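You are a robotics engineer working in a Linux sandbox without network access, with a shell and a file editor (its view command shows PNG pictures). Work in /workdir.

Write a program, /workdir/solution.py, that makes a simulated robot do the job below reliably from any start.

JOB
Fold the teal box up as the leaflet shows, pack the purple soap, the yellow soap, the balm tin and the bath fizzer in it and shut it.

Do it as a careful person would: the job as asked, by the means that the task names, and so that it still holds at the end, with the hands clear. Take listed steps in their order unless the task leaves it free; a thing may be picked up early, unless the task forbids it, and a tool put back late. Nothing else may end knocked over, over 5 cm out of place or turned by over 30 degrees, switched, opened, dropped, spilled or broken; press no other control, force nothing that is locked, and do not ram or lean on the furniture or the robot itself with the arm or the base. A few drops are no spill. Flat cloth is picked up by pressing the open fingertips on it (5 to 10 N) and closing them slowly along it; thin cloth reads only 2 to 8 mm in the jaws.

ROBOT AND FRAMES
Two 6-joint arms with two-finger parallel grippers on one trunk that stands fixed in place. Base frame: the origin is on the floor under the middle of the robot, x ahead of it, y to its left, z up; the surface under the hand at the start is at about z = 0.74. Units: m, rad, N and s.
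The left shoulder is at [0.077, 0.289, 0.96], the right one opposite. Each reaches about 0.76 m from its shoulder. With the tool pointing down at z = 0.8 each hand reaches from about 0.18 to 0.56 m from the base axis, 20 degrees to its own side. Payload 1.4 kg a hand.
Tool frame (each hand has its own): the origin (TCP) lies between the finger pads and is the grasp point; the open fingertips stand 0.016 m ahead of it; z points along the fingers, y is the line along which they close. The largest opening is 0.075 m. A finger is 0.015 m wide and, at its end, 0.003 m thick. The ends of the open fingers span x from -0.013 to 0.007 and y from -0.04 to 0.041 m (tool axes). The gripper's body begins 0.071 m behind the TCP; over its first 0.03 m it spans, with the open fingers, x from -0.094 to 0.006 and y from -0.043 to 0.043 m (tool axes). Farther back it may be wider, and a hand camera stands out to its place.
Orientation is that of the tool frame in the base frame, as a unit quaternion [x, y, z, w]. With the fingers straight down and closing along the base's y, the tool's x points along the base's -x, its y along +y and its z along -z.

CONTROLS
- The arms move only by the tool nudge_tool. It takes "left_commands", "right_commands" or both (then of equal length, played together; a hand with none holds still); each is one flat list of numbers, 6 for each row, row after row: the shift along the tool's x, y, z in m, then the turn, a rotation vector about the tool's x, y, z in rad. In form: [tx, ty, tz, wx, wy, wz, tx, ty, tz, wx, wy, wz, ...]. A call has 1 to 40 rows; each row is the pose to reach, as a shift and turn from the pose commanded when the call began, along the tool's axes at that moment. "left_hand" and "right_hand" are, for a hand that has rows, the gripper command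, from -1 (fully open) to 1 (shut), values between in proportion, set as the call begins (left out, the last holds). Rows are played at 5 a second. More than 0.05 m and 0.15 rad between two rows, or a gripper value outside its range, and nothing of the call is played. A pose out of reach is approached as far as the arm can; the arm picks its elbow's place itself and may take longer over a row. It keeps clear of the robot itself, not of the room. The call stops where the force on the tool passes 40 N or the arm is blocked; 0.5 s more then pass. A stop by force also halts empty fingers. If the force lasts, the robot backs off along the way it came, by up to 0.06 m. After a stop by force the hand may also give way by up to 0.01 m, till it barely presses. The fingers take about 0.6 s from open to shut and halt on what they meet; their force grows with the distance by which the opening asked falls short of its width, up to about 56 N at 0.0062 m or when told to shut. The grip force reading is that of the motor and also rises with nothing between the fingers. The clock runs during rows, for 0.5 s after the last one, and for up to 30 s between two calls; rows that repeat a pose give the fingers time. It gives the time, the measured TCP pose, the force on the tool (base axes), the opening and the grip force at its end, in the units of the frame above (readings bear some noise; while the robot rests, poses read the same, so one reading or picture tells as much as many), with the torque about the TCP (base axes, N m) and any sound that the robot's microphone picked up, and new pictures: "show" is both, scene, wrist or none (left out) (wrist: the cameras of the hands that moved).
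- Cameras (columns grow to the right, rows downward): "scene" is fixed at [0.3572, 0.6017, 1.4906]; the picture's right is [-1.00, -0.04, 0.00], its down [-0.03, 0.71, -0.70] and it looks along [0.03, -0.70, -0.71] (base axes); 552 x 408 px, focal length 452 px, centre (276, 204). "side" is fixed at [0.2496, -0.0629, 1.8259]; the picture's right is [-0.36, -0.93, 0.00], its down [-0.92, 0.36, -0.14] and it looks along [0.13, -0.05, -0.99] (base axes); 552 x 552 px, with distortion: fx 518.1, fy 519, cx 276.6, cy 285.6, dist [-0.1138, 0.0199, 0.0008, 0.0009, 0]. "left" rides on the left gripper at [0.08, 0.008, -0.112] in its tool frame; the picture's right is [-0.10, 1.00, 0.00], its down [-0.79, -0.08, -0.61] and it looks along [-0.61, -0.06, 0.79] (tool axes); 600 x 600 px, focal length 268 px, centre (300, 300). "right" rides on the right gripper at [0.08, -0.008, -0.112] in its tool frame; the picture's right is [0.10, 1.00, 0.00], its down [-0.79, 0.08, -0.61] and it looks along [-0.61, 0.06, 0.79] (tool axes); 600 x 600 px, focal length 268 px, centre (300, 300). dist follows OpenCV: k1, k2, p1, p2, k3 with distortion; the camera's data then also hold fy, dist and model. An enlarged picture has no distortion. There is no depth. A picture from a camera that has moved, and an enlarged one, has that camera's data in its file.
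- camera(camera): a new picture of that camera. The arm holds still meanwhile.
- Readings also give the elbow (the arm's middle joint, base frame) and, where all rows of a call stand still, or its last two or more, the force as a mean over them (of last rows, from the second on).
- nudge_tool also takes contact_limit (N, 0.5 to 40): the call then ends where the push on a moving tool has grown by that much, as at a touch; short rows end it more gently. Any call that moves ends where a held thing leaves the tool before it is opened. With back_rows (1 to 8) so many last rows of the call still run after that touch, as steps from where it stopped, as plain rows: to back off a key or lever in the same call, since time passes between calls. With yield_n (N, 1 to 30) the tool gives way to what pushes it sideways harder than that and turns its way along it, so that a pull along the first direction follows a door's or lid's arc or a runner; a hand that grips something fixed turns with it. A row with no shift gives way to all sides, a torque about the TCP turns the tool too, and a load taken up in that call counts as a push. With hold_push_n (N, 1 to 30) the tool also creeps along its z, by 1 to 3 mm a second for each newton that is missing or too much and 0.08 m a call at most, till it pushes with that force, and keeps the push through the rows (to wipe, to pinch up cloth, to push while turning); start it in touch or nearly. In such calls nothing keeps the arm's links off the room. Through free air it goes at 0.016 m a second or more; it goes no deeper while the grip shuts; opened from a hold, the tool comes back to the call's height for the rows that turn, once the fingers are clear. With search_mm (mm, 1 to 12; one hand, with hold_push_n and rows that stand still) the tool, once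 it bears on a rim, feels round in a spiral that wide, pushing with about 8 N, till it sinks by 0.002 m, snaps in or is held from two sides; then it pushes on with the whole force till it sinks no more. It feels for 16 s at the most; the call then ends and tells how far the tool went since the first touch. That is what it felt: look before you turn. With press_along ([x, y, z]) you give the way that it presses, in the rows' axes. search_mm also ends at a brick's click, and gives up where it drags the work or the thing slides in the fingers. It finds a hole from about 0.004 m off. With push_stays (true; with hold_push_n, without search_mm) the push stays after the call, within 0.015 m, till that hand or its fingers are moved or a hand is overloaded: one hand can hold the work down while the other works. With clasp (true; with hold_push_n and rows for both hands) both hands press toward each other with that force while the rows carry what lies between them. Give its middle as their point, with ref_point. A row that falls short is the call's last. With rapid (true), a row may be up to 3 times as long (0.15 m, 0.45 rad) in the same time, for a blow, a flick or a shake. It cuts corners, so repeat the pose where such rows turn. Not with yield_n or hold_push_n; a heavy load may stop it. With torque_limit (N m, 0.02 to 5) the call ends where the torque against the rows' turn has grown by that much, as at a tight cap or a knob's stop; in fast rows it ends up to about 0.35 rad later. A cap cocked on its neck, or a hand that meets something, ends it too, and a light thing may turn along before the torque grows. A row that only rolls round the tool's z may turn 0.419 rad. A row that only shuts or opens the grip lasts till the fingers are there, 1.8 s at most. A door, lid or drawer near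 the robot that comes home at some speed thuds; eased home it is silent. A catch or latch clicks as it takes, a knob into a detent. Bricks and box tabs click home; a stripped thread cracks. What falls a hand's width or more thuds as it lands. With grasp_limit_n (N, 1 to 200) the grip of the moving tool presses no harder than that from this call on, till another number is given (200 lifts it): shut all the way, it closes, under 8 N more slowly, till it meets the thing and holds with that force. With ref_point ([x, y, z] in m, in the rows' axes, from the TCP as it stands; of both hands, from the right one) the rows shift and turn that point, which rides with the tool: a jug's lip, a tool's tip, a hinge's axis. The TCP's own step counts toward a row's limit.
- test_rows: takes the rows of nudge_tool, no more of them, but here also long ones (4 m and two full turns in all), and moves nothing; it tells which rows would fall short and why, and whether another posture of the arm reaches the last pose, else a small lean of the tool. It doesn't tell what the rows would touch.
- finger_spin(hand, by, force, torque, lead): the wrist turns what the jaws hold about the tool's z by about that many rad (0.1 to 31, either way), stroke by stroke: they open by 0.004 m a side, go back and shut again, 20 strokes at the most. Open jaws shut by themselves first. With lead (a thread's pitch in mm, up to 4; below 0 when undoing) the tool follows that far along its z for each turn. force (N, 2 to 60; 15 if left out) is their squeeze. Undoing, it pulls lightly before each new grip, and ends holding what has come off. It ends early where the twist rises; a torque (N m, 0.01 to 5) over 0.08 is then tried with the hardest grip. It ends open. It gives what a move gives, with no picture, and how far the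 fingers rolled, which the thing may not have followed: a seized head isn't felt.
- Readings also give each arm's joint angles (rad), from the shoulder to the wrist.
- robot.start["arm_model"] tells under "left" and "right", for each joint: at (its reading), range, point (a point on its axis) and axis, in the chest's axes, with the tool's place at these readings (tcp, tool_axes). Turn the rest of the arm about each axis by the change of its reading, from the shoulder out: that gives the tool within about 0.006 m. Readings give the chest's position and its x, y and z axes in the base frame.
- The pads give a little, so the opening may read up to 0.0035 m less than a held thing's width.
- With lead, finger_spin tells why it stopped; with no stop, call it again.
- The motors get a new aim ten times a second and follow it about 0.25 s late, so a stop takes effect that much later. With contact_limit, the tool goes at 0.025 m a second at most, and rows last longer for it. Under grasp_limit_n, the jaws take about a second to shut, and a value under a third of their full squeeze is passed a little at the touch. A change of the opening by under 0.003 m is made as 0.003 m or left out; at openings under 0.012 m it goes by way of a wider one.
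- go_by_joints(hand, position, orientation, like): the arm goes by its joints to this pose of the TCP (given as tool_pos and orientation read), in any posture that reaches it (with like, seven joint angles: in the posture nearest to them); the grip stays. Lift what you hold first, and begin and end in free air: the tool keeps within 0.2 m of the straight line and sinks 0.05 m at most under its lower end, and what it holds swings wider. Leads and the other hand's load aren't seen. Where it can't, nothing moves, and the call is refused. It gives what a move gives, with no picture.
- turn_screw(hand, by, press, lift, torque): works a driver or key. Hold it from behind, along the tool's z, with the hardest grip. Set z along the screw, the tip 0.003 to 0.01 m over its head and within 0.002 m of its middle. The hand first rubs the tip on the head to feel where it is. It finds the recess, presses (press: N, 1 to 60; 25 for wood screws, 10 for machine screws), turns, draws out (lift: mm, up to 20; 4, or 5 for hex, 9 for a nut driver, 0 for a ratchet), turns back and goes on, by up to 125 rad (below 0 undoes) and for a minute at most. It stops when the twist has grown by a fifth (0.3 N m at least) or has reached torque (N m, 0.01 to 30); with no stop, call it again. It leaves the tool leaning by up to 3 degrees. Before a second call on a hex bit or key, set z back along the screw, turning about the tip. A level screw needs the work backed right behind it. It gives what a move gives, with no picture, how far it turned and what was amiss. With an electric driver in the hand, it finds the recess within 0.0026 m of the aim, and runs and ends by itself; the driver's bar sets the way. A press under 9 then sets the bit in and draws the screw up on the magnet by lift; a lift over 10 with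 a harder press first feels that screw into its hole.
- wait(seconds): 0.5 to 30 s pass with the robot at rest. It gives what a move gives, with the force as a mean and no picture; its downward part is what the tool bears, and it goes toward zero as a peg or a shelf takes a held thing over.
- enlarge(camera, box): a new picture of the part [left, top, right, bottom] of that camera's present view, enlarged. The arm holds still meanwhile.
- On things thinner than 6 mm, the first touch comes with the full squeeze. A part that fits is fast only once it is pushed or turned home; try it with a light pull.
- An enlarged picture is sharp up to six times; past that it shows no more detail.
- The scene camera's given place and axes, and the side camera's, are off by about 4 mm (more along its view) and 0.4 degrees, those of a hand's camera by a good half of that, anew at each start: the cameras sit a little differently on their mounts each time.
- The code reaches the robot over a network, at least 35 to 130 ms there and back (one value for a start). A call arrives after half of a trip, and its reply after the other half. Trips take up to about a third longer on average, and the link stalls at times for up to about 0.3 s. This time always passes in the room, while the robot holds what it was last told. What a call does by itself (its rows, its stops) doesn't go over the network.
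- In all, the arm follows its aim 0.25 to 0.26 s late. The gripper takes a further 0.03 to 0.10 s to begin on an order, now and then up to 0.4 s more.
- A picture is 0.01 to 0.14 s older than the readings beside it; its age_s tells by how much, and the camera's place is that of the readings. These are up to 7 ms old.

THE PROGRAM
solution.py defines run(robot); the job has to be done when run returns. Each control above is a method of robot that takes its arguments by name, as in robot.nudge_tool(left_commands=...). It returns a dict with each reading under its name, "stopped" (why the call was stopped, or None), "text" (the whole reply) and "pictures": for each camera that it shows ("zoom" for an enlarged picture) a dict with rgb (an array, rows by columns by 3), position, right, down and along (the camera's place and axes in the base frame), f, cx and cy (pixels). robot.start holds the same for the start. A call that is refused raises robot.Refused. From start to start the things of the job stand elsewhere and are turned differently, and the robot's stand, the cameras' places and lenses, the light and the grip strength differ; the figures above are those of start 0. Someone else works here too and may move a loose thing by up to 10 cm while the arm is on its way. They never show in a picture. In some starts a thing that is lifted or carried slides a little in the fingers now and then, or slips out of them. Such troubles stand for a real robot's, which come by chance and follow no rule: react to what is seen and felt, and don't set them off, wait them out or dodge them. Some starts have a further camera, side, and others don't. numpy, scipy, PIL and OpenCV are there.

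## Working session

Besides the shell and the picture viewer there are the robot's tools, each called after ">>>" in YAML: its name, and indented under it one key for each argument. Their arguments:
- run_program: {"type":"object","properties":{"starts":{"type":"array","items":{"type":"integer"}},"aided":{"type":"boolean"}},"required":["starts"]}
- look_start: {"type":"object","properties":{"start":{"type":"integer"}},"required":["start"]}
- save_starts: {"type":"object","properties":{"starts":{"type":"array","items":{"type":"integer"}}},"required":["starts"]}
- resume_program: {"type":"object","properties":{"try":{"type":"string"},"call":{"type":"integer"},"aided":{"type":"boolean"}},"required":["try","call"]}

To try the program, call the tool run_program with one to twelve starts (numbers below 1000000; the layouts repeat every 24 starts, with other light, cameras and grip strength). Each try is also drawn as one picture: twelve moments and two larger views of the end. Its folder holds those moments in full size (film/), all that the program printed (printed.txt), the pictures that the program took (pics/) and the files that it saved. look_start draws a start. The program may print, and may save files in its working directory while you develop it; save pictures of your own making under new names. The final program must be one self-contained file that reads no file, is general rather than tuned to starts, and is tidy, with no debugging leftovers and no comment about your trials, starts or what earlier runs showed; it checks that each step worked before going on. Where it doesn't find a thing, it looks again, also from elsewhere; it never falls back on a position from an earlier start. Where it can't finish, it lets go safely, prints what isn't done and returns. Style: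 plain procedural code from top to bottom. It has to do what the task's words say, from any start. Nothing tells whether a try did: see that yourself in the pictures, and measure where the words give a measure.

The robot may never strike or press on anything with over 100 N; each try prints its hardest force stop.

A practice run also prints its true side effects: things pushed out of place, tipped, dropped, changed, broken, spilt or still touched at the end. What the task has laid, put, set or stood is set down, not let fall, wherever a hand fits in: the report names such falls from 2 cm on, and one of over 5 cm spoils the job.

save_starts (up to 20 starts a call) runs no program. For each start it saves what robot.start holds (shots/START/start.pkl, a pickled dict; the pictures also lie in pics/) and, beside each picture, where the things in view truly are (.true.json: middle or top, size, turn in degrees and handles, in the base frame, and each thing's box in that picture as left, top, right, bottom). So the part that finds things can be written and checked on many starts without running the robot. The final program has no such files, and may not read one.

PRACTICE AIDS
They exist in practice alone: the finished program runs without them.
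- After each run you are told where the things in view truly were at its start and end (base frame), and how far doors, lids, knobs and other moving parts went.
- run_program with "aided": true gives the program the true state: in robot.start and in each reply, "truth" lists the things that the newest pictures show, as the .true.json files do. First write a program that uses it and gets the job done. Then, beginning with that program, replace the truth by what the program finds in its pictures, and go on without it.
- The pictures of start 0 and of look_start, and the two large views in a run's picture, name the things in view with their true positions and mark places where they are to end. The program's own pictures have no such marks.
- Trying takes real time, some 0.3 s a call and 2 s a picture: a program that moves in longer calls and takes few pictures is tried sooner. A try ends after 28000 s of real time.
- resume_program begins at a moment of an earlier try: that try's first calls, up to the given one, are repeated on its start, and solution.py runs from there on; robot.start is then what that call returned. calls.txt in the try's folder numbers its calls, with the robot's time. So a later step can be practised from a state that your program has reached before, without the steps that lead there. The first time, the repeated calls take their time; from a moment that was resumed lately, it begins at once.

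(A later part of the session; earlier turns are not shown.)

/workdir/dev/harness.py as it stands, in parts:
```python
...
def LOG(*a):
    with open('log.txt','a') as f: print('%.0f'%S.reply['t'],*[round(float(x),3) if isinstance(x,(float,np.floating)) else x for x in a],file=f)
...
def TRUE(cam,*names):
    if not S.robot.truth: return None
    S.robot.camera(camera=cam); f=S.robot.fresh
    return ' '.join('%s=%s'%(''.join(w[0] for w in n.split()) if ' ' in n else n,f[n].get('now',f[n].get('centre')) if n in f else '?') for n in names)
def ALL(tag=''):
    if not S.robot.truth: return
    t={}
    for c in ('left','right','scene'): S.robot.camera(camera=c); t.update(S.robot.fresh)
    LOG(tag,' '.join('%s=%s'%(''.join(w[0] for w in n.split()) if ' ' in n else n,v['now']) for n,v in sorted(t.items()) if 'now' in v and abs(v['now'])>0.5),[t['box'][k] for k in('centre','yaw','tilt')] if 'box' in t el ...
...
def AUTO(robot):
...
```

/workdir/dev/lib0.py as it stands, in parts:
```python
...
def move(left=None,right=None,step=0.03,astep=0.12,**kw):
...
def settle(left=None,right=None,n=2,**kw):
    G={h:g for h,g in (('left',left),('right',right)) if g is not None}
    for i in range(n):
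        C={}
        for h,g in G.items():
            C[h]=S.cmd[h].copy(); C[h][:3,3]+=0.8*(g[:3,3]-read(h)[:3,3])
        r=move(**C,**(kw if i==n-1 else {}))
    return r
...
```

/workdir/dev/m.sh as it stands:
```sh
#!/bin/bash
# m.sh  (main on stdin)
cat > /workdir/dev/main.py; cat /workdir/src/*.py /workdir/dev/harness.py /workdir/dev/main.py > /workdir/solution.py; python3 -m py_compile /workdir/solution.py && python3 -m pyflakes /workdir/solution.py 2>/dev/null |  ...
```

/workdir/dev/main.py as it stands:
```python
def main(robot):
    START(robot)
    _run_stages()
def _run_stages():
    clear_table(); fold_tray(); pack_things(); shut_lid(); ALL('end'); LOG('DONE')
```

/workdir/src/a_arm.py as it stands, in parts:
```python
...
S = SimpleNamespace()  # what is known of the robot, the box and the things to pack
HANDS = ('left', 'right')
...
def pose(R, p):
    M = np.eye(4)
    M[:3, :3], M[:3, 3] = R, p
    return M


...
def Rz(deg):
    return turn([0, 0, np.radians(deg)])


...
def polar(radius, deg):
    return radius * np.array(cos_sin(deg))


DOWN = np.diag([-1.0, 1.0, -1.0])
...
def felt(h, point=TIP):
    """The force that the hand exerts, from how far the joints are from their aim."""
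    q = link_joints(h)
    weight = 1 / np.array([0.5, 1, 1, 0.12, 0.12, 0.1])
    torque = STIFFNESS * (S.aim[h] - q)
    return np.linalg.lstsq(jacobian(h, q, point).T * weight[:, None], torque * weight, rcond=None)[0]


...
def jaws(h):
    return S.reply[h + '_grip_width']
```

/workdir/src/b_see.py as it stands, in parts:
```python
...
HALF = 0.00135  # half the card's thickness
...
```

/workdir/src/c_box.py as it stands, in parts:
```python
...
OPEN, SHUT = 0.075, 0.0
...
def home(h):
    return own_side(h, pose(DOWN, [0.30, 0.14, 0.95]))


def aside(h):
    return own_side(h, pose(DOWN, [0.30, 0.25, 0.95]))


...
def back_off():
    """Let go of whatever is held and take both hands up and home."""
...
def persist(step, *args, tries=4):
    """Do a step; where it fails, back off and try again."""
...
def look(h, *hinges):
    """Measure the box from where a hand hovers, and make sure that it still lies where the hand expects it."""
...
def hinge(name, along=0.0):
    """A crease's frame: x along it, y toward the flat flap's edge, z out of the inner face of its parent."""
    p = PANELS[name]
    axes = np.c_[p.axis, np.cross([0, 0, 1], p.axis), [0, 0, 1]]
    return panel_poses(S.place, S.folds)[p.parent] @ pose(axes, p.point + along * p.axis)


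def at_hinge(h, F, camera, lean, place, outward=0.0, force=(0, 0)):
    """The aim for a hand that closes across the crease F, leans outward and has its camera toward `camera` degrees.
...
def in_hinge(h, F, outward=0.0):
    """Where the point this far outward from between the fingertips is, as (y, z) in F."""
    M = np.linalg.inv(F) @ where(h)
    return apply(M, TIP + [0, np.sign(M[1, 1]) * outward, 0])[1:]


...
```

```bash
cd /workdir; for s in 4 7 10 29; do echo "== $s"; grep "squeezed\|roll \|!!ST\|!!FA\| set " runs/106_start$s/log.txt | cut -c1-150 ; done; cat dev/harness.py
```

```text
== 4
151 squeezed left side 0.068 12.8 [ 0.0466 -0.0039]
152 roll 0.0 0.068 20.1 ls=0.4 -0.023 [  0.7  -6.9 -26.4] [0.3, 11.0, 26.2]
154 roll 0.007 0.065 20.3 ls=9.8 -0.026 [  0.8  -7.1 -25.6] [-1.1, 10.3, 25.3]
156 roll 0.014 0.064 17.8 ls=20.7 -0.029 [  0.7  -7.8 -25. ] [-0.2, 11.7, 27.5]
157 roll 0.02 0.058 13.6 ls=30.6 -0.029 [  0.4  -8.5 -25. ] [0.1, 11.4, 23.5]
158 roll 0.027 0.048 7.5 ls=34.1 -0.026 [  0.3  -9.3 -24.3] [-0.6, 11.8, 26.2]
158 !!STOP 121 stopped in row 1 (left hand): the force on the tool passed its limit at 40 N (the readings are from after the stop); the commanded pose
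159 !!FAILED crease_side ['left'] a move was cut short
180 squeezed right side 0.062 14.3 [ 0.0434 -0.0039]
181 roll 0.0 0.062 18.9 rs=0.6 -0.021 [  0.7   5.4 -22.6] [-1.1, -10.8, 28.1]
183 roll 0.007 0.061 18.8 rs=12.8 -0.025 [  0.7   6.5 -22.6] [2.2, -12.7, 24.0]
185 roll 0.014 0.054 0.0 rs=5.3 -0.027 [  0.5   7.  -22.4] [2.5, -10.7, 25.6]
185 !!FAILED crease_side ['right'] the finger slid off the right side
205 squeezed right side 0.064 13.8 [ 0.0434 -0.004 ]
207 roll 0.0 0.064 19.6 rs=6.4 -0.022 [  0.9   5.4 -22.6] [-2.3, -9.3, 26.8]
209 roll 0.007 0.063 18.3 rs=18.2 -0.026 [  0.9   6.3 -22.7] [-1.0, -9.5, 24.0]
211 roll 0.014 0.058 18.0 rs=24.5 -0.028 [  0.6   6.9 -22.6] [-1.5, -8.4, 26.2]
212 roll 0.02 0.044 0.1 rs=8.4 -0.029 [  0.    6.1 -23.4] [-1.4, -7.8, 25.0]
212 !!FAILED crease_side ['right'] the finger slid off the right side
232 squeezed right side 0.062 15.2 [ 0.0426 -0.0039]
234 roll 0.0 0.062 20.2 rs=9.1 -0.021 [  0.5   5.4 -22.8] [1.4, -13.2, 28.1]
236 roll 0.007 0.061 18.2 rs=21.1 -0.026 [  0.8   6.1 -22.6] [-0.8, -10.9, 24.7]
238 roll 0.014 0.053 11.4 rs=28.1 -0.028 [  0.5   6.6 -22.6] [-0.7, -9.8, 23.2]
239 roll 0.02 0.04 18.1 rs=30.1 -0.028 [  0.1   6.9 -22.2] [3.2, -12.1, 23.4]
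242 roll 0.027 0.039 13.7 rs=45.8 -0.032 [  0.2   6.9 -23.9] [1.2, -11.1, 25.8]
292 set left side True 80.799 [0.4184 0.0659 0.0222] ls=80.0
323 set right side True 81.376 [0.4146 0.0699 0.0236] rs=79.9
582 !!FAILED pack ['yellow soap'] the yellow soap has been moved
593 !!FAILED pack ['yellow soap'] the yellow soap has been moved
719 squeezed right wing 0.066 15.2 [ 0.031  -0.0064]
721 roll 0.0 0.066 19.9 rw=3.1 -0.037 [ -5.9  -0.7 -23.9] [12.9, -1.9, 27.9]
723 roll 0.005 0.066 19.2 rw=14.9 -0.041 [ -6.5  -0.7 -24. ] [11.9, -1.8, 25.3]
724 roll 0.011 0.064 20.2 rw=25.3 -0.042 [ -7.1  -0.5 -23.8] [12.6, -1.8, 24.5]
726 roll 0.016 0.054 10.6 rw=28.1 -0.043 [ -7.6  -0.3 -23.2] [11.7, -0.8, 23.4]
727 roll 0.021 0.035 0.1 rw=11.8 -0.04 [ -7.9   0.1 -22.9] [12.7, -1.7, 22.0]
772 set right wing True 72.421 [ 0.3618 -0.0579  1.6099] rw=66.0
772 !!FAILED fold_flap ['right wing'] the right wing does not stay in
818 set right wing True 84.944 [ 0.357  -0.0559  1.6144] rw=85.7
818 !!FAILED fold_flap ['right wing'] the right wing does not stay in
864 set right wing True 87.944 [ 0.3609 -0.0563  1.6113] rw=87.5
864 !!STOP 605 None ['proached as far as the arm can: row 6 (row 6: the arm would meet the other arm; short by 0.009 m and 0.07 rad)']
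866 !!FAILED fold_flap ['left wing'] a move was cut short
903 squeezed left wing 0.066 13.2 [ 0.0359 -0.0016]
905 roll 0.0 0.066 19.3 lw=2.2 -0.032 [  6.7  -2.  -28.2] [-11.8, -2.6, 27.5]
906 roll 0.005 0.065 20.1 lw=11.3 -0.034 [  6.7  -1.9 -27.3] [-13.0, -0.2, 28.2]
908 roll 0.011 0.064 18.3 lw=21.8 -0.035 [  7.   -1.9 -26.4] [-12.2, 0.5, 26.0]
910 roll 0.016 0.059 15.9 lw=31.0 -0.035 [  7.4  -1.9 -26. ] [-10.8, -0.1, 23.4]
911 roll 0.021 0.051 7.0 lw=37.4 -0.033 [  8.   -1.7 -24.9] [-14.1, 0.8, 25.6]
968 set left wing True 104.841 [ 0.3805 -0.0652  1.561 ] lw=98.9
982 squeezed tuck 0.065 9.7 [ 0.0384 -0.0037]
983 roll 0.0 0.064 18.4 tuck=0.5 -0.028 [  0.8  -6.8 -26. ] [-1.4, 11.0, 27.3]
985 roll 0.006 0.064 18.4 tuck=12.0 -0.031 [  0.8  -7.2 -25.5] [-1.2, 11.4, 25.8]
986 roll 0.011 0.062 19.6 tuck=22.9 -0.032 [  1.   -7.6 -25.2] [-1.0, 11.5, 25.7]
989 roll 0.016 0.052 13.8 tuck=32.0 -0.032 [  0.7  -8.5 -25. ] [3.6, 9.4, 24.0]
990 roll 0.022 0.042 10.8 tuck=37.0 -0.023 [  0.5  -9.3 -24.2] [1.8, 11.2, 22.3]
1034 set tuck True 68.981 [ 0.376  -0.0589  1.5686] tuck=63.9
== 7
159 squeezed left side 0.066 14.4 [ 0.0463 -0.0031]
160 roll 0.0 0.066 18.1 ls=0.2 -0.022 [ -0.2  -5.  -25.7] [1.0, 11.5, 24.5]
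162 roll 0.007 0.066 17.6 ls=11.5 -0.024 [  0.   -5.5 -24.8] [0.6, 9.9, 27.2]
164 roll 0.014 0.065 17.5 ls=21.1 -0.026 [  0.2  -6.1 -24.1] [0.3, 10.1, 26.8]
165 roll 0.02 0.062 13.4 ls=31.1 -0.026 [  0.3  -6.7 -24.3] [1.6, 8.6, 24.8]
167 roll 0.027 0.055 12.8 ls=39.1 -0.025 [  0.   -7.6 -24. ] [4.3, 8.5, 26.0]
199 squeezed right side 0.064 16.9 [ 0.0417 -0.0027]
201 roll 0.0 0.064 18.0 rs=1.9 -0.025 [ -0.    7.1 -23.5] [1.5, -11.9, 27.4]
202 roll 0.007 0.064 17.7 rs=13.9 -0.028 [ -0.1   7.9 -23.6] [2.4, -13.7, 25.4]
204 roll 0.014 0.063 18.2 rs=23.8 -0.029 [ -0.2   8.4 -23. ] [3.3, -12.3, 25.6]
205 roll 0.02 0.06 13.4 rs=32.3 -0.029 [ -0.3   8.9 -22.6] [1.8, -11.5, 24.9]
207 roll 0.027 0.034 0.0 rs=11.2 -0.029 [ -1.4   8.1 -23.4] [-1.6, -8.6, 24.0]
244 set left side True 81.612 [0.4109 0.0566 0.026 ] ls=80.4
276 set right side True 51.428 [0.4056 0.058  0.026 ] rs=41.7
276 !!FAILED fold_side ['right'] the right side does not stay up
310 set right side True 35.003 [ 0.4109  0.0715 -0.0012] rs=30.5
310 !!FAILED fold_side ['right'] the right side does not stay up
347 set right side True 79.981 [0.4116 0.0766 0.003 ] rs=76.8
707 squeezed right wing 0.066 15.4 [ 0.0305 -0.0043]
709 roll 0.0 0.066 18.2 rw=2.5 -0.037 [ -6.9   0.3 -22.4] [14.0, -1.5, 27.7]
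711 roll 0.005 0.065 17.9 rw=15.5 -0.043 [ -7.9   0.3 -22.8] [8.4, 1.8, 24.7]
713 roll 0.011 0.064 17.5 rw=24.9 -0.043 [ -8.5   0.3 -22.5] [12.6, -0.6, 23.9]
714 roll 0.016 0.062 14.3 rw=34.0 -0.043 [ -9.    0.3 -22.2] [13.0, -1.1, 23.7]
716 roll 0.021 0.054 11.3 rw=40.0 -0.043 [-10.3   0.3 -21.3] [11.7, -0.4, 21.4]
776 set right wing True 101.443 [ 0.3621 -0.0571  1.5774] rw=100.0
795 squeezed left wing 0.063 12.4 [ 0.035  -0.0023]
798 roll 0.0 0.063 17.4 lw=1.4 -0.03 [  6.2   0.3 -25.7] [-13.8, -0.2, 26.2]
799 roll 0.005 0.063 17.7 lw=11.6 -0.031 [  6.5   0.1 -25.2] [-11.8, 0.1, 25.5]
800 roll 0.011 0.062 17.5 lw=22.1 -0.032 [  6.8   0.1 -25.1] [-12.5, 2.6, 26.0]
802 roll 0.016 0.06 17.5 lw=31.6 -0.033 [  7.1   0.1 -24.8] [-9.6, -0.9, 25.5]
803 roll 0.021 0.057 11.4 lw=40.5 -0.034 [  7.6   0.2 -24.5] [-11.0, -0.1, 21.3]
845 set left wing True 103.239 [ 0.3641 -0.0612  1.5496] lw=96.9
860 squeezed tuck 0.065 12.2 [ 0.0372 -0.0033]
862 roll 0.0 0.064 17.8 tuck=0.9 -0.03 [ -0.2  -5.2 -25. ] [-0.2, 12.1, 25.2]
863 roll 0.006 0.064 17.5 tuck=11.7 -0.032 [ -0.1  -5.6 -24.3] [0.1, 11.7, 26.7]
865 roll 0.011 0.063 17.9 tuck=22.8 -0.033 [  0.1  -6.1 -24.2] [-0.3, 11.1, 26.6]
867 roll 0.016 0.061 17.1 tuck=33.3 -0.033 [ -0.   -6.6 -24.3] [-2.1, 11.8, 24.9]
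868 roll 0.022 0.056 11.2 tuck=42.4 -0.033 [  0.   -7.2 -24.1] [0.2, 9.9, 23.4]
913 set tuck True 65.046 [ 0.3751 -0.0588  1.5673] tuck=59.0
== 10
134 squeezed left side 0.067 14.4 [ 0.0466 -0.0026]
135 roll 0.0 0.066 17.4 ls=0.6 -0.022 [ -1.   -5.7 -26.2] [-2.0, 11.2, 27.0]
136 roll 0.007 0.066 16.9 ls=11.0 -0.024 [ -0.9  -6.  -25.6] [0.0, 11.5, 27.5]
137 roll 0.014 0.065 17.7 ls=21.5 -0.026 [ -0.7  -6.4 -25.1] [3.6, 9.9, 26.4]
139 roll 0.02 0.063 16.9 ls=31.5 -0.026 [ -0.6  -6.8 -24.9] [-3.2, 11.1, 26.0]
140 roll 0.027 0.056 12.0 ls=39.8 -0.026 [ -0.8  -7.6 -24.7] [-2.3, 11.9, 25.4]
158 squeezed right side 0.07 15.6 [ 0.0434 -0.0008]
160 roll 0.0 0.07 17.8 rs=1.7 -0.029 [ -1.    6.8 -22.9] [-1.5, -8.8, 26.2]
161 roll 0.007 0.069 17.4 rs=14.5 -0.034 [ -1.3   7.8 -23.3] [-1.5, -7.3, 25.6]
163 roll 0.014 0.068 17.4 rs=24.6 -0.034 [ -1.5   8.4 -23.1] [1.3, -10.9, 26.2]
164 roll 0.02 0.066 13.1 rs=33.4 -0.035 [ -1.3   8.9 -22.4] [0.6, -12.6, 23.8]
165 roll 0.027 0.059 11.7 rs=41.3 -0.034 [ -1.8  10.2 -22. ] [2.3, -13.3, 24.5]
201 set left side True 82.039 [ 0.4154  0.0592 -0.0083] ls=80.0
231 set right side True 82.476 [0.4118 0.0697 0.0003] rs=79.6
586 squeezed right wing 0.064 11.0 [ 0.0313 -0.003 ]
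588 roll 0.0 0.064 18.0 rw=3.0 -0.035 [ -7.8  -0.1 -23.5] [9.4, 0.4, 28.0]
591 roll 0.005 0.063 18.3 rw=15.8 -0.042 [ -8.7  -0.2 -23.4] [8.6, 1.0, 26.5]
592 roll 0.011 0.063 17.3 rw=24.5 -0.042 [ -8.8  -0.2 -23.5] [12.9, -1.6, 25.3]
593 roll 0.016 0.059 13.0 rw=33.3 -0.042 [ -9.8  -0.1 -22.3] [11.4, -0.4, 22.5]
594 roll 0.021 0.053 10.8 rw=41.8 -0.041 [-11.2  -0.2 -21. ] [10.9, 0.5, 21.7]
638 set right wing True 71.807 [ 0.3717 -0.0603  1.6245] rw=65.3
638 !!FAILED fold_flap ['right wing'] the right wing does not stay in
682 set right wing True 91.755 [ 0.3705 -0.0602  1.6216] rw=86.1
715 squeezed left wing 0.064 14.9 [ 0.0347 -0.0025]
717 roll 0.0 0.064 17.8 lw=1.6 -0.031 [  4.8  -0.2 -25. ] [-12.6, -2.1, 24.7]
718 roll 0.005 0.064 17.0 lw=11.6 -0.032 [  5.1  -0.3 -24.8] [-12.7, 0.7, 26.3]
719 roll 0.011 0.063 17.3 lw=21.5 -0.034 [  5.6  -0.3 -24.5] [-13.4, -0.1, 26.5]
720 roll 0.016 0.061 16.6 lw=31.8 -0.034 [  6.   -0.3 -24.8] [-13.1, 0.3, 23.9]
721 roll 0.021 0.057 11.0 lw=41.2 -0.035 [  6.5  -0.2 -24.7] [-8.6, 0.0, 22.0]
762 set left wing True 100.964 [ 0.378  -0.0684  1.5412] lw=94.8
790 squeezed tuck 0.064 16.3 [ 0.038 -0.003]
791 roll 0.0 0.063 18.2 tuck=0.6 -0.028 [ -1.2  -6.1 -25.9] [-2.1, 10.7, 26.2]
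793 roll 0.006 0.063 18.0 tuck=11.1 -0.029 [ -0.9  -6.4 -25.3] [-1.1, 11.9, 25.2]
794 roll 0.011 0.062 17.2 tuck=22.3 -0.03 [ -0.9  -6.7 -24.7] [0.7, 9.2, 25.7]
795 roll 0.016 0.06 17.2 tuck=32.7 -0.03 [ -0.9  -6.9 -24.8] [2.4, 9.1, 26.8]
796 roll 0.022 0.056 11.2 tuck=42.5 -0.031 [ -1.   -7.4 -24.8] [3.2, 8.0, 23.0]
839 set tuck True 70.108 [ 0.3727 -0.0596  1.5328] tuck=62.8
== 29
145 squeezed left side 0.07 15.2 [ 0.0471 -0.0054]
147 roll 0.0 0.07 20.3 ls=0.6 -0.025 [  0.1  -5.8 -25.6] [-0.5, 12.8, 27.2]
148 roll 0.007 0.069 17.4 ls=11.4 -0.027 [  0.3  -6.2 -24.8] [-1.6, 12.0, 25.5]
149 roll 0.014 0.068 20.6 ls=22.3 -0.028 [  0.3  -6.8 -24.2] [-1.4, 12.4, 26.1]
151 roll 0.02 0.061 14.5 ls=10.1 -0.029 [  0.2  -7.5 -23.8] [0.1, 10.3, 25.1]
152 roll 0.027 0.035 0.1 ls=10.1 -0.025 [  0.3  -7.  -22.8] [-1.6, 10.2, 23.6]
169 squeezed right side 0.064 12.8 [ 0.0427 -0.0048]
170 roll 0.0 0.064 20.6 rs=0.4 -0.024 [  0.9   6.1 -22.9] [-1.6, -11.6, 28.6]
172 roll 0.007 0.064 18.5 rs=12.0 -0.028 [  1.1   6.8 -22.9] [1.1, -12.9, 25.9]
172 !!STOP 131 stopped in row 3 (left hand): the force on the tool passed its limit at 40 N (the readings are from after the stop); the commanded pose
173 !!FAILED crease_side ['right'] a move was cut short
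190 squeezed right side 0.065 10.6 [ 0.0435 -0.0047]
192 roll 0.0 0.064 19.1 rs=5.2 -0.024 [  0.9   6.4 -23. ] [0.3, -11.9, 28.2]
194 roll 0.007 0.064 19.5 rs=16.4 -0.027 [  1.    7.  -22.9] [1.1, -13.3, 24.7]
196 roll 0.014 0.035 0.1 rs=4.6 -0.029 [ -0.3   5.7 -23.8] [-1.2, -6.8, 23.5]
196 !!FAILED crease_side ['right'] the finger slid off the right side
214 squeezed right side 0.066 14.9 [ 0.0438 -0.0047]
216 roll 0.0 0.065 20.4 rs=5.4 -0.024 [  1.    6.2 -23. ] [-0.3, -12.3, 28.2]
218 roll 0.007 0.062 18.3 rs=13.0 -0.027 [  0.7   6.8 -23. ] [-1.1, -10.7, 23.6]
220 roll 0.014 0.034 0.0 rs=4.6 -0.031 [ -0.4   5.7 -23.7] [2.9, -9.8, 24.5]
220 !!FAILED crease_side ['right'] the finger slid off the right side
255 squeezed right side 0.064 14.2 [ 0.0436 -0.0048]
256 roll 0.0 0.063 19.6 rs=5.2 -0.022 [  0.5   6.1 -23.1] [-1.5, -11.9, 27.5]
258 roll 0.007 0.062 19.0 rs=17.4 -0.025 [  0.5   7.1 -23. ] [1.3, -12.7, 24.9]
260 roll 0.014 0.061 17.7 rs=27.2 -0.027 [  0.5   7.9 -22.4] [0.8, -11.6, 24.6]
262 roll 0.02 0.051 13.6 rs=24.9 -0.028 [ -0.5   6.8 -23.2] [-0.8, -8.3, 22.3]
263 roll 0.027 0.035 0.0 rs=9.8 -0.036 [ -0.3   9.3 -21.8] [5.0, -13.2, 22.9]
315 set left side True 80.97 [0.4084 0.065  0.0091] ls=81.3
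329 squeezed right side 0.064 15.0 [ 0.0425 -0.0051]
331 roll 0.0 0.064 21.4 rs=8.3 -0.024 [  0.4   6.6 -22.9] [1.0, -13.9, 27.4]
333 roll 0.007 0.063 20.6 rs=20.2 -0.027 [  0.4   7.3 -22.9] [0.0, -11.3, 24.2]
335 roll 0.014 0.05 16.1 rs=19.4 -0.029 [ -0.3   6.9 -23.7] [3.3, -11.4, 23.7]
337 roll 0.02 0.034 0.1 rs=5.4 -0.033 [ -0.4   6.3 -23.5] [2.9, -10.8, 26.1]
337 !!FAILED fold_side ['right'] the finger slid off the right side
373 squeezed right side 0.065 15.0 [ 0.0418 -0.0052]
375 roll 0.0 0.065 20.9 rs=8.1 -0.025 [  0.6   6.3 -23.2] [0.5, -11.9, 27.7]
377 roll 0.007 0.064 20.8 rs=20.3 -0.029 [  0.4   7.3 -22.9] [0.6, -12.2, 24.6]
379 roll 0.014 0.054 16.0 rs=21.8 -0.03 [  0.    7.3 -23. ] [0.6, -8.3, 23.9]
381 roll 0.02 0.039 21.0 rs=22.1 -0.032 [ -0.4   6.8 -23.2] [4.3, -11.0, 24.8]
383 roll 0.027 0.039 18.2 rs=39.8 -0.041 [ -0.2   7.8 -24.4] [2.9, -10.9, 24.4]
420 set right side True 82.857 [ 0.4139  0.116  -0.0196] rs=79.8
494 !!STOP 368 stopped in row 3 (right hand): the arm was blocked; the commanded pose is now the measured one []
495 !!FAILED fold_ears ['right'] a move was cut short
511 !!STOP 380 stopped in row 3 (right hand): the arm was blocked; the commanded pose is now the measured one []
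512 !!FAILED fold_ears ['right'] a move was cut short
528 !!STOP 392 stopped in row 3 (right hand): the arm was blocked; the commanded pose is now the measured one []
529 !!FAILED fold_ears ['right'] a move was cut short
583 !!FAILED fold_ears ['right'] the right ears do not stay in


import pickle, os, traceback
np.set_printoptions(precision=4, suppress=True, linewidth=200)
def LOG(*a):
    with open('log.txt','a') as f: print('%.0f'%S.reply['t'],*[round(float(x),3) if isinstance(x,(float,np.floating)) else x for x in a],file=f)
class Spy:
    def __init__(s,r,n=0): s.r=r; s.n=n; s.start=r.start; s.Refused=r.Refused; s.truth={}; s.take(r.start)
    def take(s,r):
        if 'truth' in r: s.fresh={('tuck' if 'flap' in t['name'] else t['name'].replace('teal box ','').replace('teal ','').replace('lid wing','wing')):t for t in r['truth']}; s.truth.update(s.fresh)
    def __getattr__(s,k):
        def f(**kw):
            r=getattr(s.r,k)(**kw); s.n+=1; s.take(r)
            if k in('nudge_tool','wait'):
                if r['stopped'] or 'out of reach' in r['text']:
                    LOG('!!STOP',s.n,r['stopped'],[l[-110:] for l in r['text'].split('\n') if 'reach' in l]); S.stops=getattr(S,'stops',0)+1
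                    if S.stops>getattr(S,'max_stops',8): raise RuntimeError('stops')
                for l in r['text'].split('\n'):
                    if any(w in l.lower() for w in('sound','click','thud','crack','heard')): LOG('!!',l[:150])
            return r
        return f
def TRUE(cam,*names):
    if not S.robot.truth: return None
    S.robot.camera(camera=cam); f=S.robot.fresh
    return ' '.join('%s=%s'%(''.join(w[0] for w in n.split()) if ' ' in n else n,f[n].get('now',f[n].get('centre')) if n in f else '?') for n in names)
def ALL(tag=''):
    if not S.robot.truth: return
    t={}
    for c in ('left','right','scene'): S.robot.camera(camera=c); t.update(S.robot.fresh)
    LOG(tag,' '.join('%s=%s'%(''.join(w[0] for w in n.split()) if ' ' in n else n,v['now']) for n,v in sorted(t.items()) if 'now' in v and abs(v['now'])>0.5),[t['box'][k] for k in('centre','yaw','tilt')] if 'box' in t else '')
def SNAP(tag,cams=('scene',),half=90,at=(0,0,0.04)):
    for c in cams:
        if c in HANDS: im=S.robot.camera(camera=c)['pictures'][c]['rgb']
        else:
            p=S.robot.start['pictures'].get(c) or S.fixed.get(c)
            if p is None: continue
            d=apply(box_frame(),at)-p['position']; z=d@p['along']; u,v=p['cx']+p['f']*(d@p['right'])/z,p['cy']+p['f']*(d@p['down'])/z
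            im=S.robot.enlarge(camera=c,box=[int(max(0,u-half)),int(max(0,v-half*.74)),int(min(552,u+half)),int(min(408 if c=='scene' else 552,v+half*.74))])['pictures']['zoom']['rgb']
        S.snaps=getattr(S,'snaps',0)+1
        cv2.imwrite('snap%02d_%s_%s.png'%(S.snaps,tag,c[:2]),im[...,::-1])
def CHECK(name):
    pickle.dump(({k:v for k,v in vars(S).items() if k not in('robot','reply','snaps')},S.robot.n,S.robot.truth),open('ck_'+name+'.pkl','wb')); LOG('== checkpoint',name,'call',S.robot.n)
def START(robot,ck=None):
    begin(Spy(robot)); S.fixed={c:{k:v for k,v in p.items() if k!='rgb'} for c,p in robot.start['pictures'].items()}
    if ck:
        d,n,t=pickle.load(open('/workdir/runs/'+ck+'.pkl','rb')); vars(S).update(d); S.robot.n=n; S.robot.truth={**t,**S.robot.truth}
_run = run
def run(robot):
    try: main(robot)
    except Exception: LOG(traceback.format_exc()[-900:])
def ZOOM(h,tag,point,half=30):
    p=S.robot.camera(camera=h)['pictures'][h]; d=apply(reading(h),point)-p['position']; z=d@p['along']; u,v=p['cx']+p['f']*(d@p['right'])/z,p['cy']+p['f']*(d@p['down'])/z
    im=S.robot.enlarge(camera=h,box=[int(u-half),int(v-half),int(u+half),int(v+half)])['pictures']['zoom']['rgb']
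    S.snaps=getattr(S,'snaps',0)+1; cv2.imwrite('snap%02d_%s.png'%(S.snaps,tag),im[...,::-1])
_play = play_rows
def play_rows(rows, gap, options):
    for h, r in rows.items():
        q = np.array(r); over = np.maximum(JOINT_LOW - q, q - JOINT_HIGH).max(0)
        if over.max() > -0.02: LOG('!!LIMIT', h, 'joint', int(over.argmax()) + 1, round(float(np.degrees(over.max())), 1), 'call', S.robot.n + 1, traceback.extract_stack()[-3].name)
    _play(rows, gap, options)
_locate = locate
def locate(views, hinges=()):
    import copy
    before = copy.deepcopy({k: v for k, v in vars(S).items() if k not in ('robot', 'reply')})
    raw = copy.deepcopy(views)
    ok = _locate(views, hinges)
    a = agreement(views) if ok else 0
    if not ok or a < 0.975 or sum(v.matches for v in views) < 80:
        LOG('!!LOOK', ok, a, [v.matches for v in views], 'call', S.robot.n)
        if not ok: pickle.dump((before, raw, hinges), open('look%d.pkl' % S.robot.n, 'wb'))
    return ok

FRONT = ('front wall', 'wall top', 'inner wall')
LID = ('back wall', 'lid', 'tuck', 'left wing', 'right wing')
def TELL(tag):
    LOG(tag, jaws('right'), TRUE('right', *FRONT, 'left side', 'right side', 'left front ear', 'right front ear'), in_hinge('right', hinge('front'), -jaws('right') / 2 - 0.002), felt('right').round(1))
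def TELL_LID(tag):
    LOG(tag, TRUE('left', 'back wall', 'lid', 'tuck'), in_hinge('right', hinge('front'), 0.017), felt('right').round(1))
def AUTO(robot):
    import glob
    r=robot.start; best=[]
    for f in glob.glob('/workdir/runs/*/log.txt'):
        if int(f.split('/')[-2][:3])<91: continue
        for l in open(f):
            w=l.split()
            if '== checkpoint' in l and abs(float(w[0])-r['t'])<2:
                ck=f.split('/')[-2]+'/ck_'+w[3]; d=pickle.load(open('/workdir/runs/'+ck+'.pkl','rb'))[0]
                best.append((np.linalg.norm(d['at']-np.r_[r['left_tool_pos'],r['right_tool_pos']]) if 'at' in d else 1e-3+sum(np.linalg.norm(d['command'][h][:3,3]-r[h+'_tool_pos']) for h in HANDS),ck))
    START(robot,min(best)[1]); LOG('## from',sorted(best)[:3])
_CHECK=CHECK
def CHECK(name):
    S.at=np.r_[S.reply['left_tool_pos'],S.reply['right_tool_pos']]; _CHECK(name)
```

```bash
cd /workdir; grep -h "rolled\|creased " runs/091_*/log.txt | cut -c1-100; echo; grep -c "rolled .* side" runs/0[5-9]*/log.txt | grep -v ":0" | tr '\n' ' '; echo; grep "slid off the .* side" runs/0*/log.txt | cut -c1-120; grep "checkpoint cleared" runs/106*/log.txt
```

```text
142 rolled left side 0.056 ls=36.5
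146 creased left side 16.387 ls=14.0
165 rolled right side 0.045 rs=13.0
169 creased right side 20.249 rs=13.0
174 rolled left side 0.041 ls=31.2
179 creased left side 9.849 ls=8.9
201 rolled right side 0.041 rs=13.0
206 creased right side 20.743 rs=13.0
141 rolled left side 0.058 ls=39.2
145 creased left side 15.522 ls=14.0
168 rolled right side 0.039 rs=13.7
172 creased right side 19.113 rs=12.8
184 rolled left side 0.06 ls=38.5
189 creased left side 16.336 ls=13.4
208 rolled right side 0.06 rs=37.7
213 creased right side 18.972 rs=13.4
652 rolled right wing 0.045 rw=12.4
657 creased right wing 12.145 rw=12.4
726 rolled left wing 0.06 lw=39.4
730 creased left wing 16.675 lw=16.8
793 rolled tuck 0.058 tuck=40.9
798 creased tuck 12.734 tuck=15.1
183 rolled left side 0.061 ls=40.3
187 creased left side 16.202 ls=15.1
206 rolled right side 0.05 rs=13.4
210 creased right side 22.702 rs=13.4
136 rolled left side 0.049 ls=34.7
140 creased left side 13.316 ls=12.1
171 rolled right side 0.049 rs=12.2
176 creased right side 19.452 rs=12.2
148 rolled left side 0.054 ls=14.0
152 creased left side 15.927 ls=14.0
171 rolled right side 0.053 rs=13.7
176 creased right side 20.432 rs=13.5
669 rolled right wing 0.049 rw=13.8
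674 creased right wing 8.247 rw=10.5
757 rolled left wing 0.056 lw=37.7
761 creased left wing 14.551 lw=15.9
866 rolled tuck 0.056 tuck=39.9
870 creased tuck 17.949 tuck=16.0
164 rolled left side 0.057 ls=38.2
190 rolled right side 0.036 rs=12.5
195 creased right side 19.594 rs=12.5
620 rolled right wing 0.058 rw=13.9
625 creased right wing 10.938 rw=13.9
690 rolled left wing 0.055 lw=37.7
694 creased left wing 14.582 lw=15.5
794 rolled tuck 0.054 tuck=39.4
798 creased tuck 7.79 tuck=16.4

runs/068_start0/log.txt:2 runs/068_start1/log.txt:2 runs/068_start3/log.txt:2 runs/068_start4/log.txt:2 runs/068_start7/log.txt:2 runs/080_start0/log.txt:2 runs/080_start3/log.txt:2 runs/080_start4/log.txt:2 runs/080_start7/log.txt:2 runs/091_start10/log.txt:2 runs/091_start11/log.txt:2 runs/091_start2/log.txt:2 runs/091_start27/log.txt:2 runs/091_start5/log.txt:2 runs/091_start6/log.txt:2 runs/091_start8/log.txt:2 runs/091_start9/log.txt:2 
runs/106_start0/log.txt:110 == checkpoint cleared call 72
runs/106_start1/log.txt:90 == checkpoint cleared call 60
runs/106_start10/log.txt:110 == checkpoint cleared call 72
runs/106_start29/log.txt:103 == checkpoint cleared call 69
runs/106_start3/log.txt:114 == checkpoint cleared call 72
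runs/106_start30/log.txt:125 == checkpoint cleared call 89
runs/106_start4/log.txt:110 == checkpoint cleared call 75
runs/106_start7/log.txt:119 == checkpoint cleared call 72
```

```bash
cd /workdir; dev/m.sh <<'EOF'
def crease(name, width, along, camera):
    def astride(gap, roll, height=0.0, force=(0, 0), share=0.0):
        span = gap + 0.004
        place = [width - 0.068, HALF + height] + share * polar(span, roll)
        return at_hinge(h, hinge(name, along), camera, -roll, place, (share - 0.5) * span, force)
    h = 'left'
    move({'right': aside('right'), h: pose(Rz(camera - 180) @ DOWN, home(h)[:3, 3] + [0.06, 0, -0.04])}, by_joints=True)
    move({h: astride(OPEN, -2, 0.06)}, by_joints=True)
    look(h)
    move({h: astride(OPEN, -2, 0.008)}, step=0.02)
    settle({h: astride(OPEN, -2, 0.008)})
    move({h: [astride(OPEN, -2, 0, (0, -n), 0.5) for n in (0, 8, 22)]}, step=0.01, linger=1)
    move({h: astride(0.066, -2, 0, (0, -22), 0.5)}, {h: 0.035}, linger=4, grasp_limit_n=16)
    F = hinge(name, along)
    LOG('squeezed', name, jaws(h), S.reply[h + '_finger_force'], in_hinge(h, F, jaws(h) / 2), in_hinge(h, F, -jaws(h) / 2))
    move({h: [astride(jaws(h) - 0.005 * t, -2 + t * 620 * width, 0, (-2, -24)) for t in (0.25, 0.5, 0.75, 1)]}, step=0.047)
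    LOG('rolled', jaws(h), S.reply[h + '_finger_force'], TRUE(h, name), in_hinge(h, F, jaws(h) / 2), in_hinge(h, F, -jaws(h) / 2), felt(h).round(1), S.reply[h + '_ft_force'])
    move({h: astride(0.064, 10, 0, (0, -8))}, step=0.012)
    move({h: astride(0.07, 2, 0.002)}, {h: OPEN}, step=0.012, grasp_limit_n=200)
    move({h: astride(OPEN, -2, 0.06)})
    S.folds[name] = 15
    LOG('creased', TRUE(h, name))
def main(robot):
    AUTO(robot)
    for h in HANDS:
        try: persist(crease_side, h, tries=1)
        except Failed: back_off(); ALL('after')
EOF
```

```text
(no output)
```

>>> resume_program:
  try: "106_start30"
  call: 89
  aided: true

```text
start 30: the program ran to its end; ended at 184 s after 54 calls; force stops 0; side effects: none; picture: runs/107_start30/film.png
truly, at the start (base frame, m): teal box middle [0.436, -0.015, 0.741], turned -96.0 degrees; purple soap middle [0.405, 0.209, 0.751], turned -13.0 degrees; teal box inside top [0.438, -0.015, 0.743], turned -96.0 degrees; yellow soap middle [0.422, -0.248, 0.751], turned -63.0 degrees; balm tin middle [0.595, 0.199, 0.75], turned 30.0 degrees; bath fizzer middle [0.31, -0.252, 0.752], turned 74.0 degrees; teal box right front ear middle [0.325, -0.117, 0.741], turned to -0.0 degrees (shut 90.0, open 0.0); teal box left front ear middle [0.348, 0.108, 0.741], turned to -0.0 degrees (shut 90.0, open 0.0); teal box wall top middle [0.314, -0.002, 0.741], turned to -0.0 degrees (shut 90.0, open 0.0); teal box front wall middle [0.338, -0.004, 0.741], turned to -0.0 degrees (shut 90.0, open 0.0); teal box inner wall middle [0.289, 0.001, 0.741], turned to 0.0 degrees (shut 90.0, open 0.0); teal box right side middle [0.424, -0.127, 0.741], turned to 0.0 degrees (shut 90.0, open 0.0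); teal box left side middle [0.448, 0.098, 0.741], turned to 0.0 degrees (shut 90.0, open 0.0); teal box right back ear middle [0.521, -0.137, 0.741], turned to 0.0 degrees (shut 90.0, open 0.0); teal box back wall middle [0.534, -0.025, 0.741], turned to -0.0 degrees (shut 90.0, open 0.0); teal box left back ear middle [0.545, 0.087, 0.741], turned to 0.0 degrees (shut 90.0, open 0.0)
truly, at the end (base frame, m): teal box middle [0.413, 0.052, 0.742], turned -94.0 degrees; purple soap middle [0.306, 0.432, 0.751], turned -2.0 degrees; teal box inside top [0.415, 0.052, 0.743], turned -94.0 degrees; yellow soap middle [0.364, -0.377, 0.751], turned -2.0 degrees; balm tin middle [0.399, 0.427, 0.75], turned 61.0 degrees; bath fizzer middle [0.267, -0.374, 0.752], turned 45.0 degrees; teal box right side middle [0.405, -0.061, 0.747], turned to 13.7 degrees (shut 90.0, open 0.0); teal box right front ear middle [0.305, -0.053, 0.747], turned to 0.0 degrees (shut 90.0, open 0.0); teal box front wall middle [0.315, 0.059, 0.742], turned to 0.0 degrees (shut 90.0, open 0.0); teal box right back ear middle [0.502, -0.067, 0.747], turned to 0.1 degrees (shut 90.0, open 0.0); teal box wall top middle [0.29, 0.061, 0.742], turned to 0.0 degrees (shut 90.0, open 0.0); teal box inner wall middle [0.266, 0.062, 0.742], turned to 0.0 degrees (shut 90.0, open 0.0); teal box back wall middle [0.511, 0.044, 0.742], turned to -0.0 degrees (shut 90.0, open 0.0); teal box left side middle [0.421, 0.164, 0.746], turned to 12.9 degrees (shut 90.0, open 0.0); teal box right lid wing middle [0.599, -0.066, 0.742], turned to 0.0 degrees (shut 90.0, open 0.0); teal box left front ear middle [0.321, 0.171, 0.746], turned to 0.0 degrees (shut 90.0, open 0.0)
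truly, parts that move: teal box right front ear turns from 90 (shut) to 0 (open) degrees: -0 at the start, -0 to -0 on the way, 0 at the end; teal box left front ear turns from 90 (shut) to 0 (open) degrees: -0 at the start, -0 to -0 on the way, 0 at the end; teal box wall top turns from 90 (shut) to 0 (open) degrees: -0 at the start, -0 to -0 on the way, 0 at the end; teal box front wall turns from 90 (shut) to 0 (open) degrees: -0 at the start, -0 to 0.1 on the way, 0 at the end; teal box inner wall turns from 90 (shut) to 0 (open) degrees: 0 at the start, 0 to 0 on the way, 0 at the end; teal box right side turns from 90 (shut) to 0 (open) degrees: 0 at the start, 0 to 41.4 on the way, 13.7 at the end; teal box left side turns from 90 (shut) to 0 (open) degrees: 0 at the start, 0 to 42.6 on the way, 12.9 at the end; teal box right back ear turns from 90 (shut) to 0 (open) degrees: 0 at the start, 0 to 0.1 on the way, 0.1 at the end
```

>>> resume_program:
  try: "106_start3"
  call: 72
  aided: true

```text
start 3: the program ran to its end; ended at 195 s after 70 calls; force stops 0; side effects: none; picture: runs/108_start3/film.png
truly, at the start (base frame, m): teal box middle [0.385, 0.051, 0.741], turned -48.0 degrees; purple soap middle [0.44, 0.322, 0.751], turned -97.0 degrees; teal box inside top [0.386, 0.052, 0.743], turned -48.0 degrees; yellow soap middle [0.382, -0.248, 0.751], turned 100.0 degrees; balm tin middle [0.271, 0.351, 0.75], turned -93.0 degrees; bath fizzer middle [0.502, -0.255, 0.752], turned -157.0 degrees; teal box wall top middle [0.293, -0.032, 0.741], turned to -0.0 degrees (shut 90.0, open 0.0); teal box inner wall middle [0.275, -0.048, 0.741], turned to 0.0 degrees (shut 90.0, open 0.0); teal box front wall middle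 [0.312, -0.015, 0.741], turned to -0.0 degrees (shut 90.0, open 0.0); teal box right front ear middle [0.386, -0.1, 0.741], turned to -0.0 degrees (shut 90.0, open 0.0); teal box left back ear middle [0.381, 0.2, 0.741], turned to 0.0 degrees (shut 90.0, open 0.0); teal box left side middle [0.309, 0.135, 0.741], turned to 0.0 degrees (shut 90.0, open 0.0); teal box right side middle [0.461, -0.033, 0.741], turned to 0.0 degrees (shut 90.0, open 0.0); teal box left lid wing middle [0.459, 0.258, 0.741], turned to 0.0 degrees (shut 90.0, open 0.0); teal box left front ear middle [0.234, 0.067, 0.741], turned to -0.0 degrees (shut 90.0, open 0.0); teal box back wall middle [0.458, 0.117, 0.741], turned to -0.0 degrees (shut 90.0, open 0.0)
truly, at the end (base frame, m): teal box middle [0.411, 0.055, 0.742], turned -87.0 degrees; teal box inside top [0.413, 0.055, 0.743], turned -87.0 degrees; yellow soap middle [0.38, -0.371, 0.751], turned 180.0 degrees; balm tin middle [0.298, 0.436, 0.75], turned -106.0 degrees; bath fizzer middle [0.28, -0.369, 0.752], turned 99.0 degrees; teal box right side middle [0.417, -0.057, 0.747], turned to 13.9 degrees (shut 90.0, open 0.0); teal box right front ear middle [0.317, -0.063, 0.747], turned to 0.0 degrees (shut 90.0, open 0.0); teal box front wall middle [0.313, 0.049, 0.742], turned to 0.1 degrees (shut 90.0, open 0.0); teal box right back ear middle [0.515, -0.051, 0.747], turned to 0.0 degrees (shut 90.0, open 0.0); teal box wall top middle [0.288, 0.048, 0.742], turned to -0.0 degrees (shut 90.0, open 0.0); teal box inner wall middle [0.264, 0.047, 0.742], turned to -0.0 degrees (shut 90.0, open 0.0); teal box back wall middle [0.509, 0.061, 0.742], turned to -0.0 degrees (shut 90.0, open 0.0); teal box left side middle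 [0.405, 0.167, 0.747], turned to 15.0 degrees (shut 90.0, open 0.0); teal box left front ear middle [0.304, 0.161, 0.747], turned to 0.0 degrees (shut 90.0, open 0.0); teal box right lid wing middle [0.611, -0.037, 0.742], turned to 0.0 degrees (shut 90.0, open 0.0); teal box lid middle [0.602, 0.066, 0.741], turned to 0.0 degrees (shut 90.0, open 0.0)
truly, parts that move: teal box wall top turns from 90 (shut) to 0 (open) degrees: -0 at the start, -0 to -0 on the way, -0 at the end; teal box inner wall turns from 90 (shut) to 0 (open) degrees: 0 at the start, 0 to 0 on the way, -0 at the end; teal box front wall turns from 90 (shut) to 0 (open) degrees: -0 at the start, -0 to 0.1 on the way, 0.1 at the end; teal box right front ear turns from 90 (shut) to 0 (open) degrees: -0 at the start, -0 to -0 on the way, 0 at the end; teal box left back ear turns from 90 (shut) to 0 (open) degrees: 0 at the start, 0 to 0 on the way, 0 at the end; teal box left side turns from 90 (shut) to 0 (open) degrees: 0 at the start, 0 to 16.2 on the way, 15 at the end; teal box right side turns from 90 (shut) to 0 (open) degrees: 0 at the start, 0 to 41.9 on the way, 13.9 at the end; teal box left lid wing turns from 90 (shut) to 0 (open) degrees: 0 at the start, 0 to 0 on the way, 0 at the end
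```

```bash
cd /workdir; cat runs/10[78]*/log.txt | cut -c1-200
```

```text
125 ## from [(np.float64(0.00031622776601682065), '106_start30/ck_cleared')]
126 found [ 0.4404 -0.0057 -0.0702] {'left side': -1}
140 found [ 0.4185  0.05   -0.017 ] {'left side': 0}
148 squeezed left side 0.065 15.2 [ 0.0456 -0.0067] [-0.0196 -0.0044]
149 rolled 0.059 7.6 ls=42.6 [0.0323 0.0223] [-0.0215 -0.0029] [  1.4  -0.7 -21.6] [-3.3, 4.4, 24.7]
154 creased ls=12.9
155 found [0.4206 0.0423 0.007 ] {'right side': -1}
168 found [ 0.4144  0.0582 -0.0263] {'right side': -1}
172 !!LOOK True 1.0 [74] call 134
178 squeezed right side 0.065 13.3 [ 0.0431 -0.006 ] [-0.0215 -0.0033]
179 rolled 0.059 7.7 rs=41.3 [0.0306 0.0196] [-0.0229 -0.0046] [  1.1   0.7 -19.8] [1.3, -5.9, 21.2]
184 creased rs=13.7
114 ## from [(np.float64(0.0003464101615137453), '106_start3/ck_cleared'), (np.float64(0.009634998475704554), '091_start8/ck_cleared')]
115 found [0.3828 0.0534 0.7438] {'left side': 0}
130 found [0.3963 0.0495 0.3661] {'left side': 0}
144 found [0.4055 0.0499 0.1629] {'left side': 0}
158 found [0.4092 0.0558 0.0736] {'left side': 0}
168 squeezed left side 0.067 12.5 [ 0.0473 -0.0049] [-0.02   -0.0024]
171 rolled 0.035 0.0 ls=16.2 [0.0133 0.0123] [-0.0185 -0.0015] [  0.9   0.5 -20.4] [1.8, 0.2, 22.5]
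175 creased ls=15.0
177 found [0.4094 0.057  0.0697] {'right side': -1}
181 !!LOOK True 1.0 [77] call 131
189 squeezed right side 0.064 13.2 [ 0.0428 -0.0058] [-0.0215 -0.003 ]
190 rolled 0.059 9.6 rs=41.9 [0.03   0.0202] [-0.0239 -0.0042] [  0.2   1.5 -19. ] [-1.3, -4.6, 20.1]
195 creased rs=13.9
```

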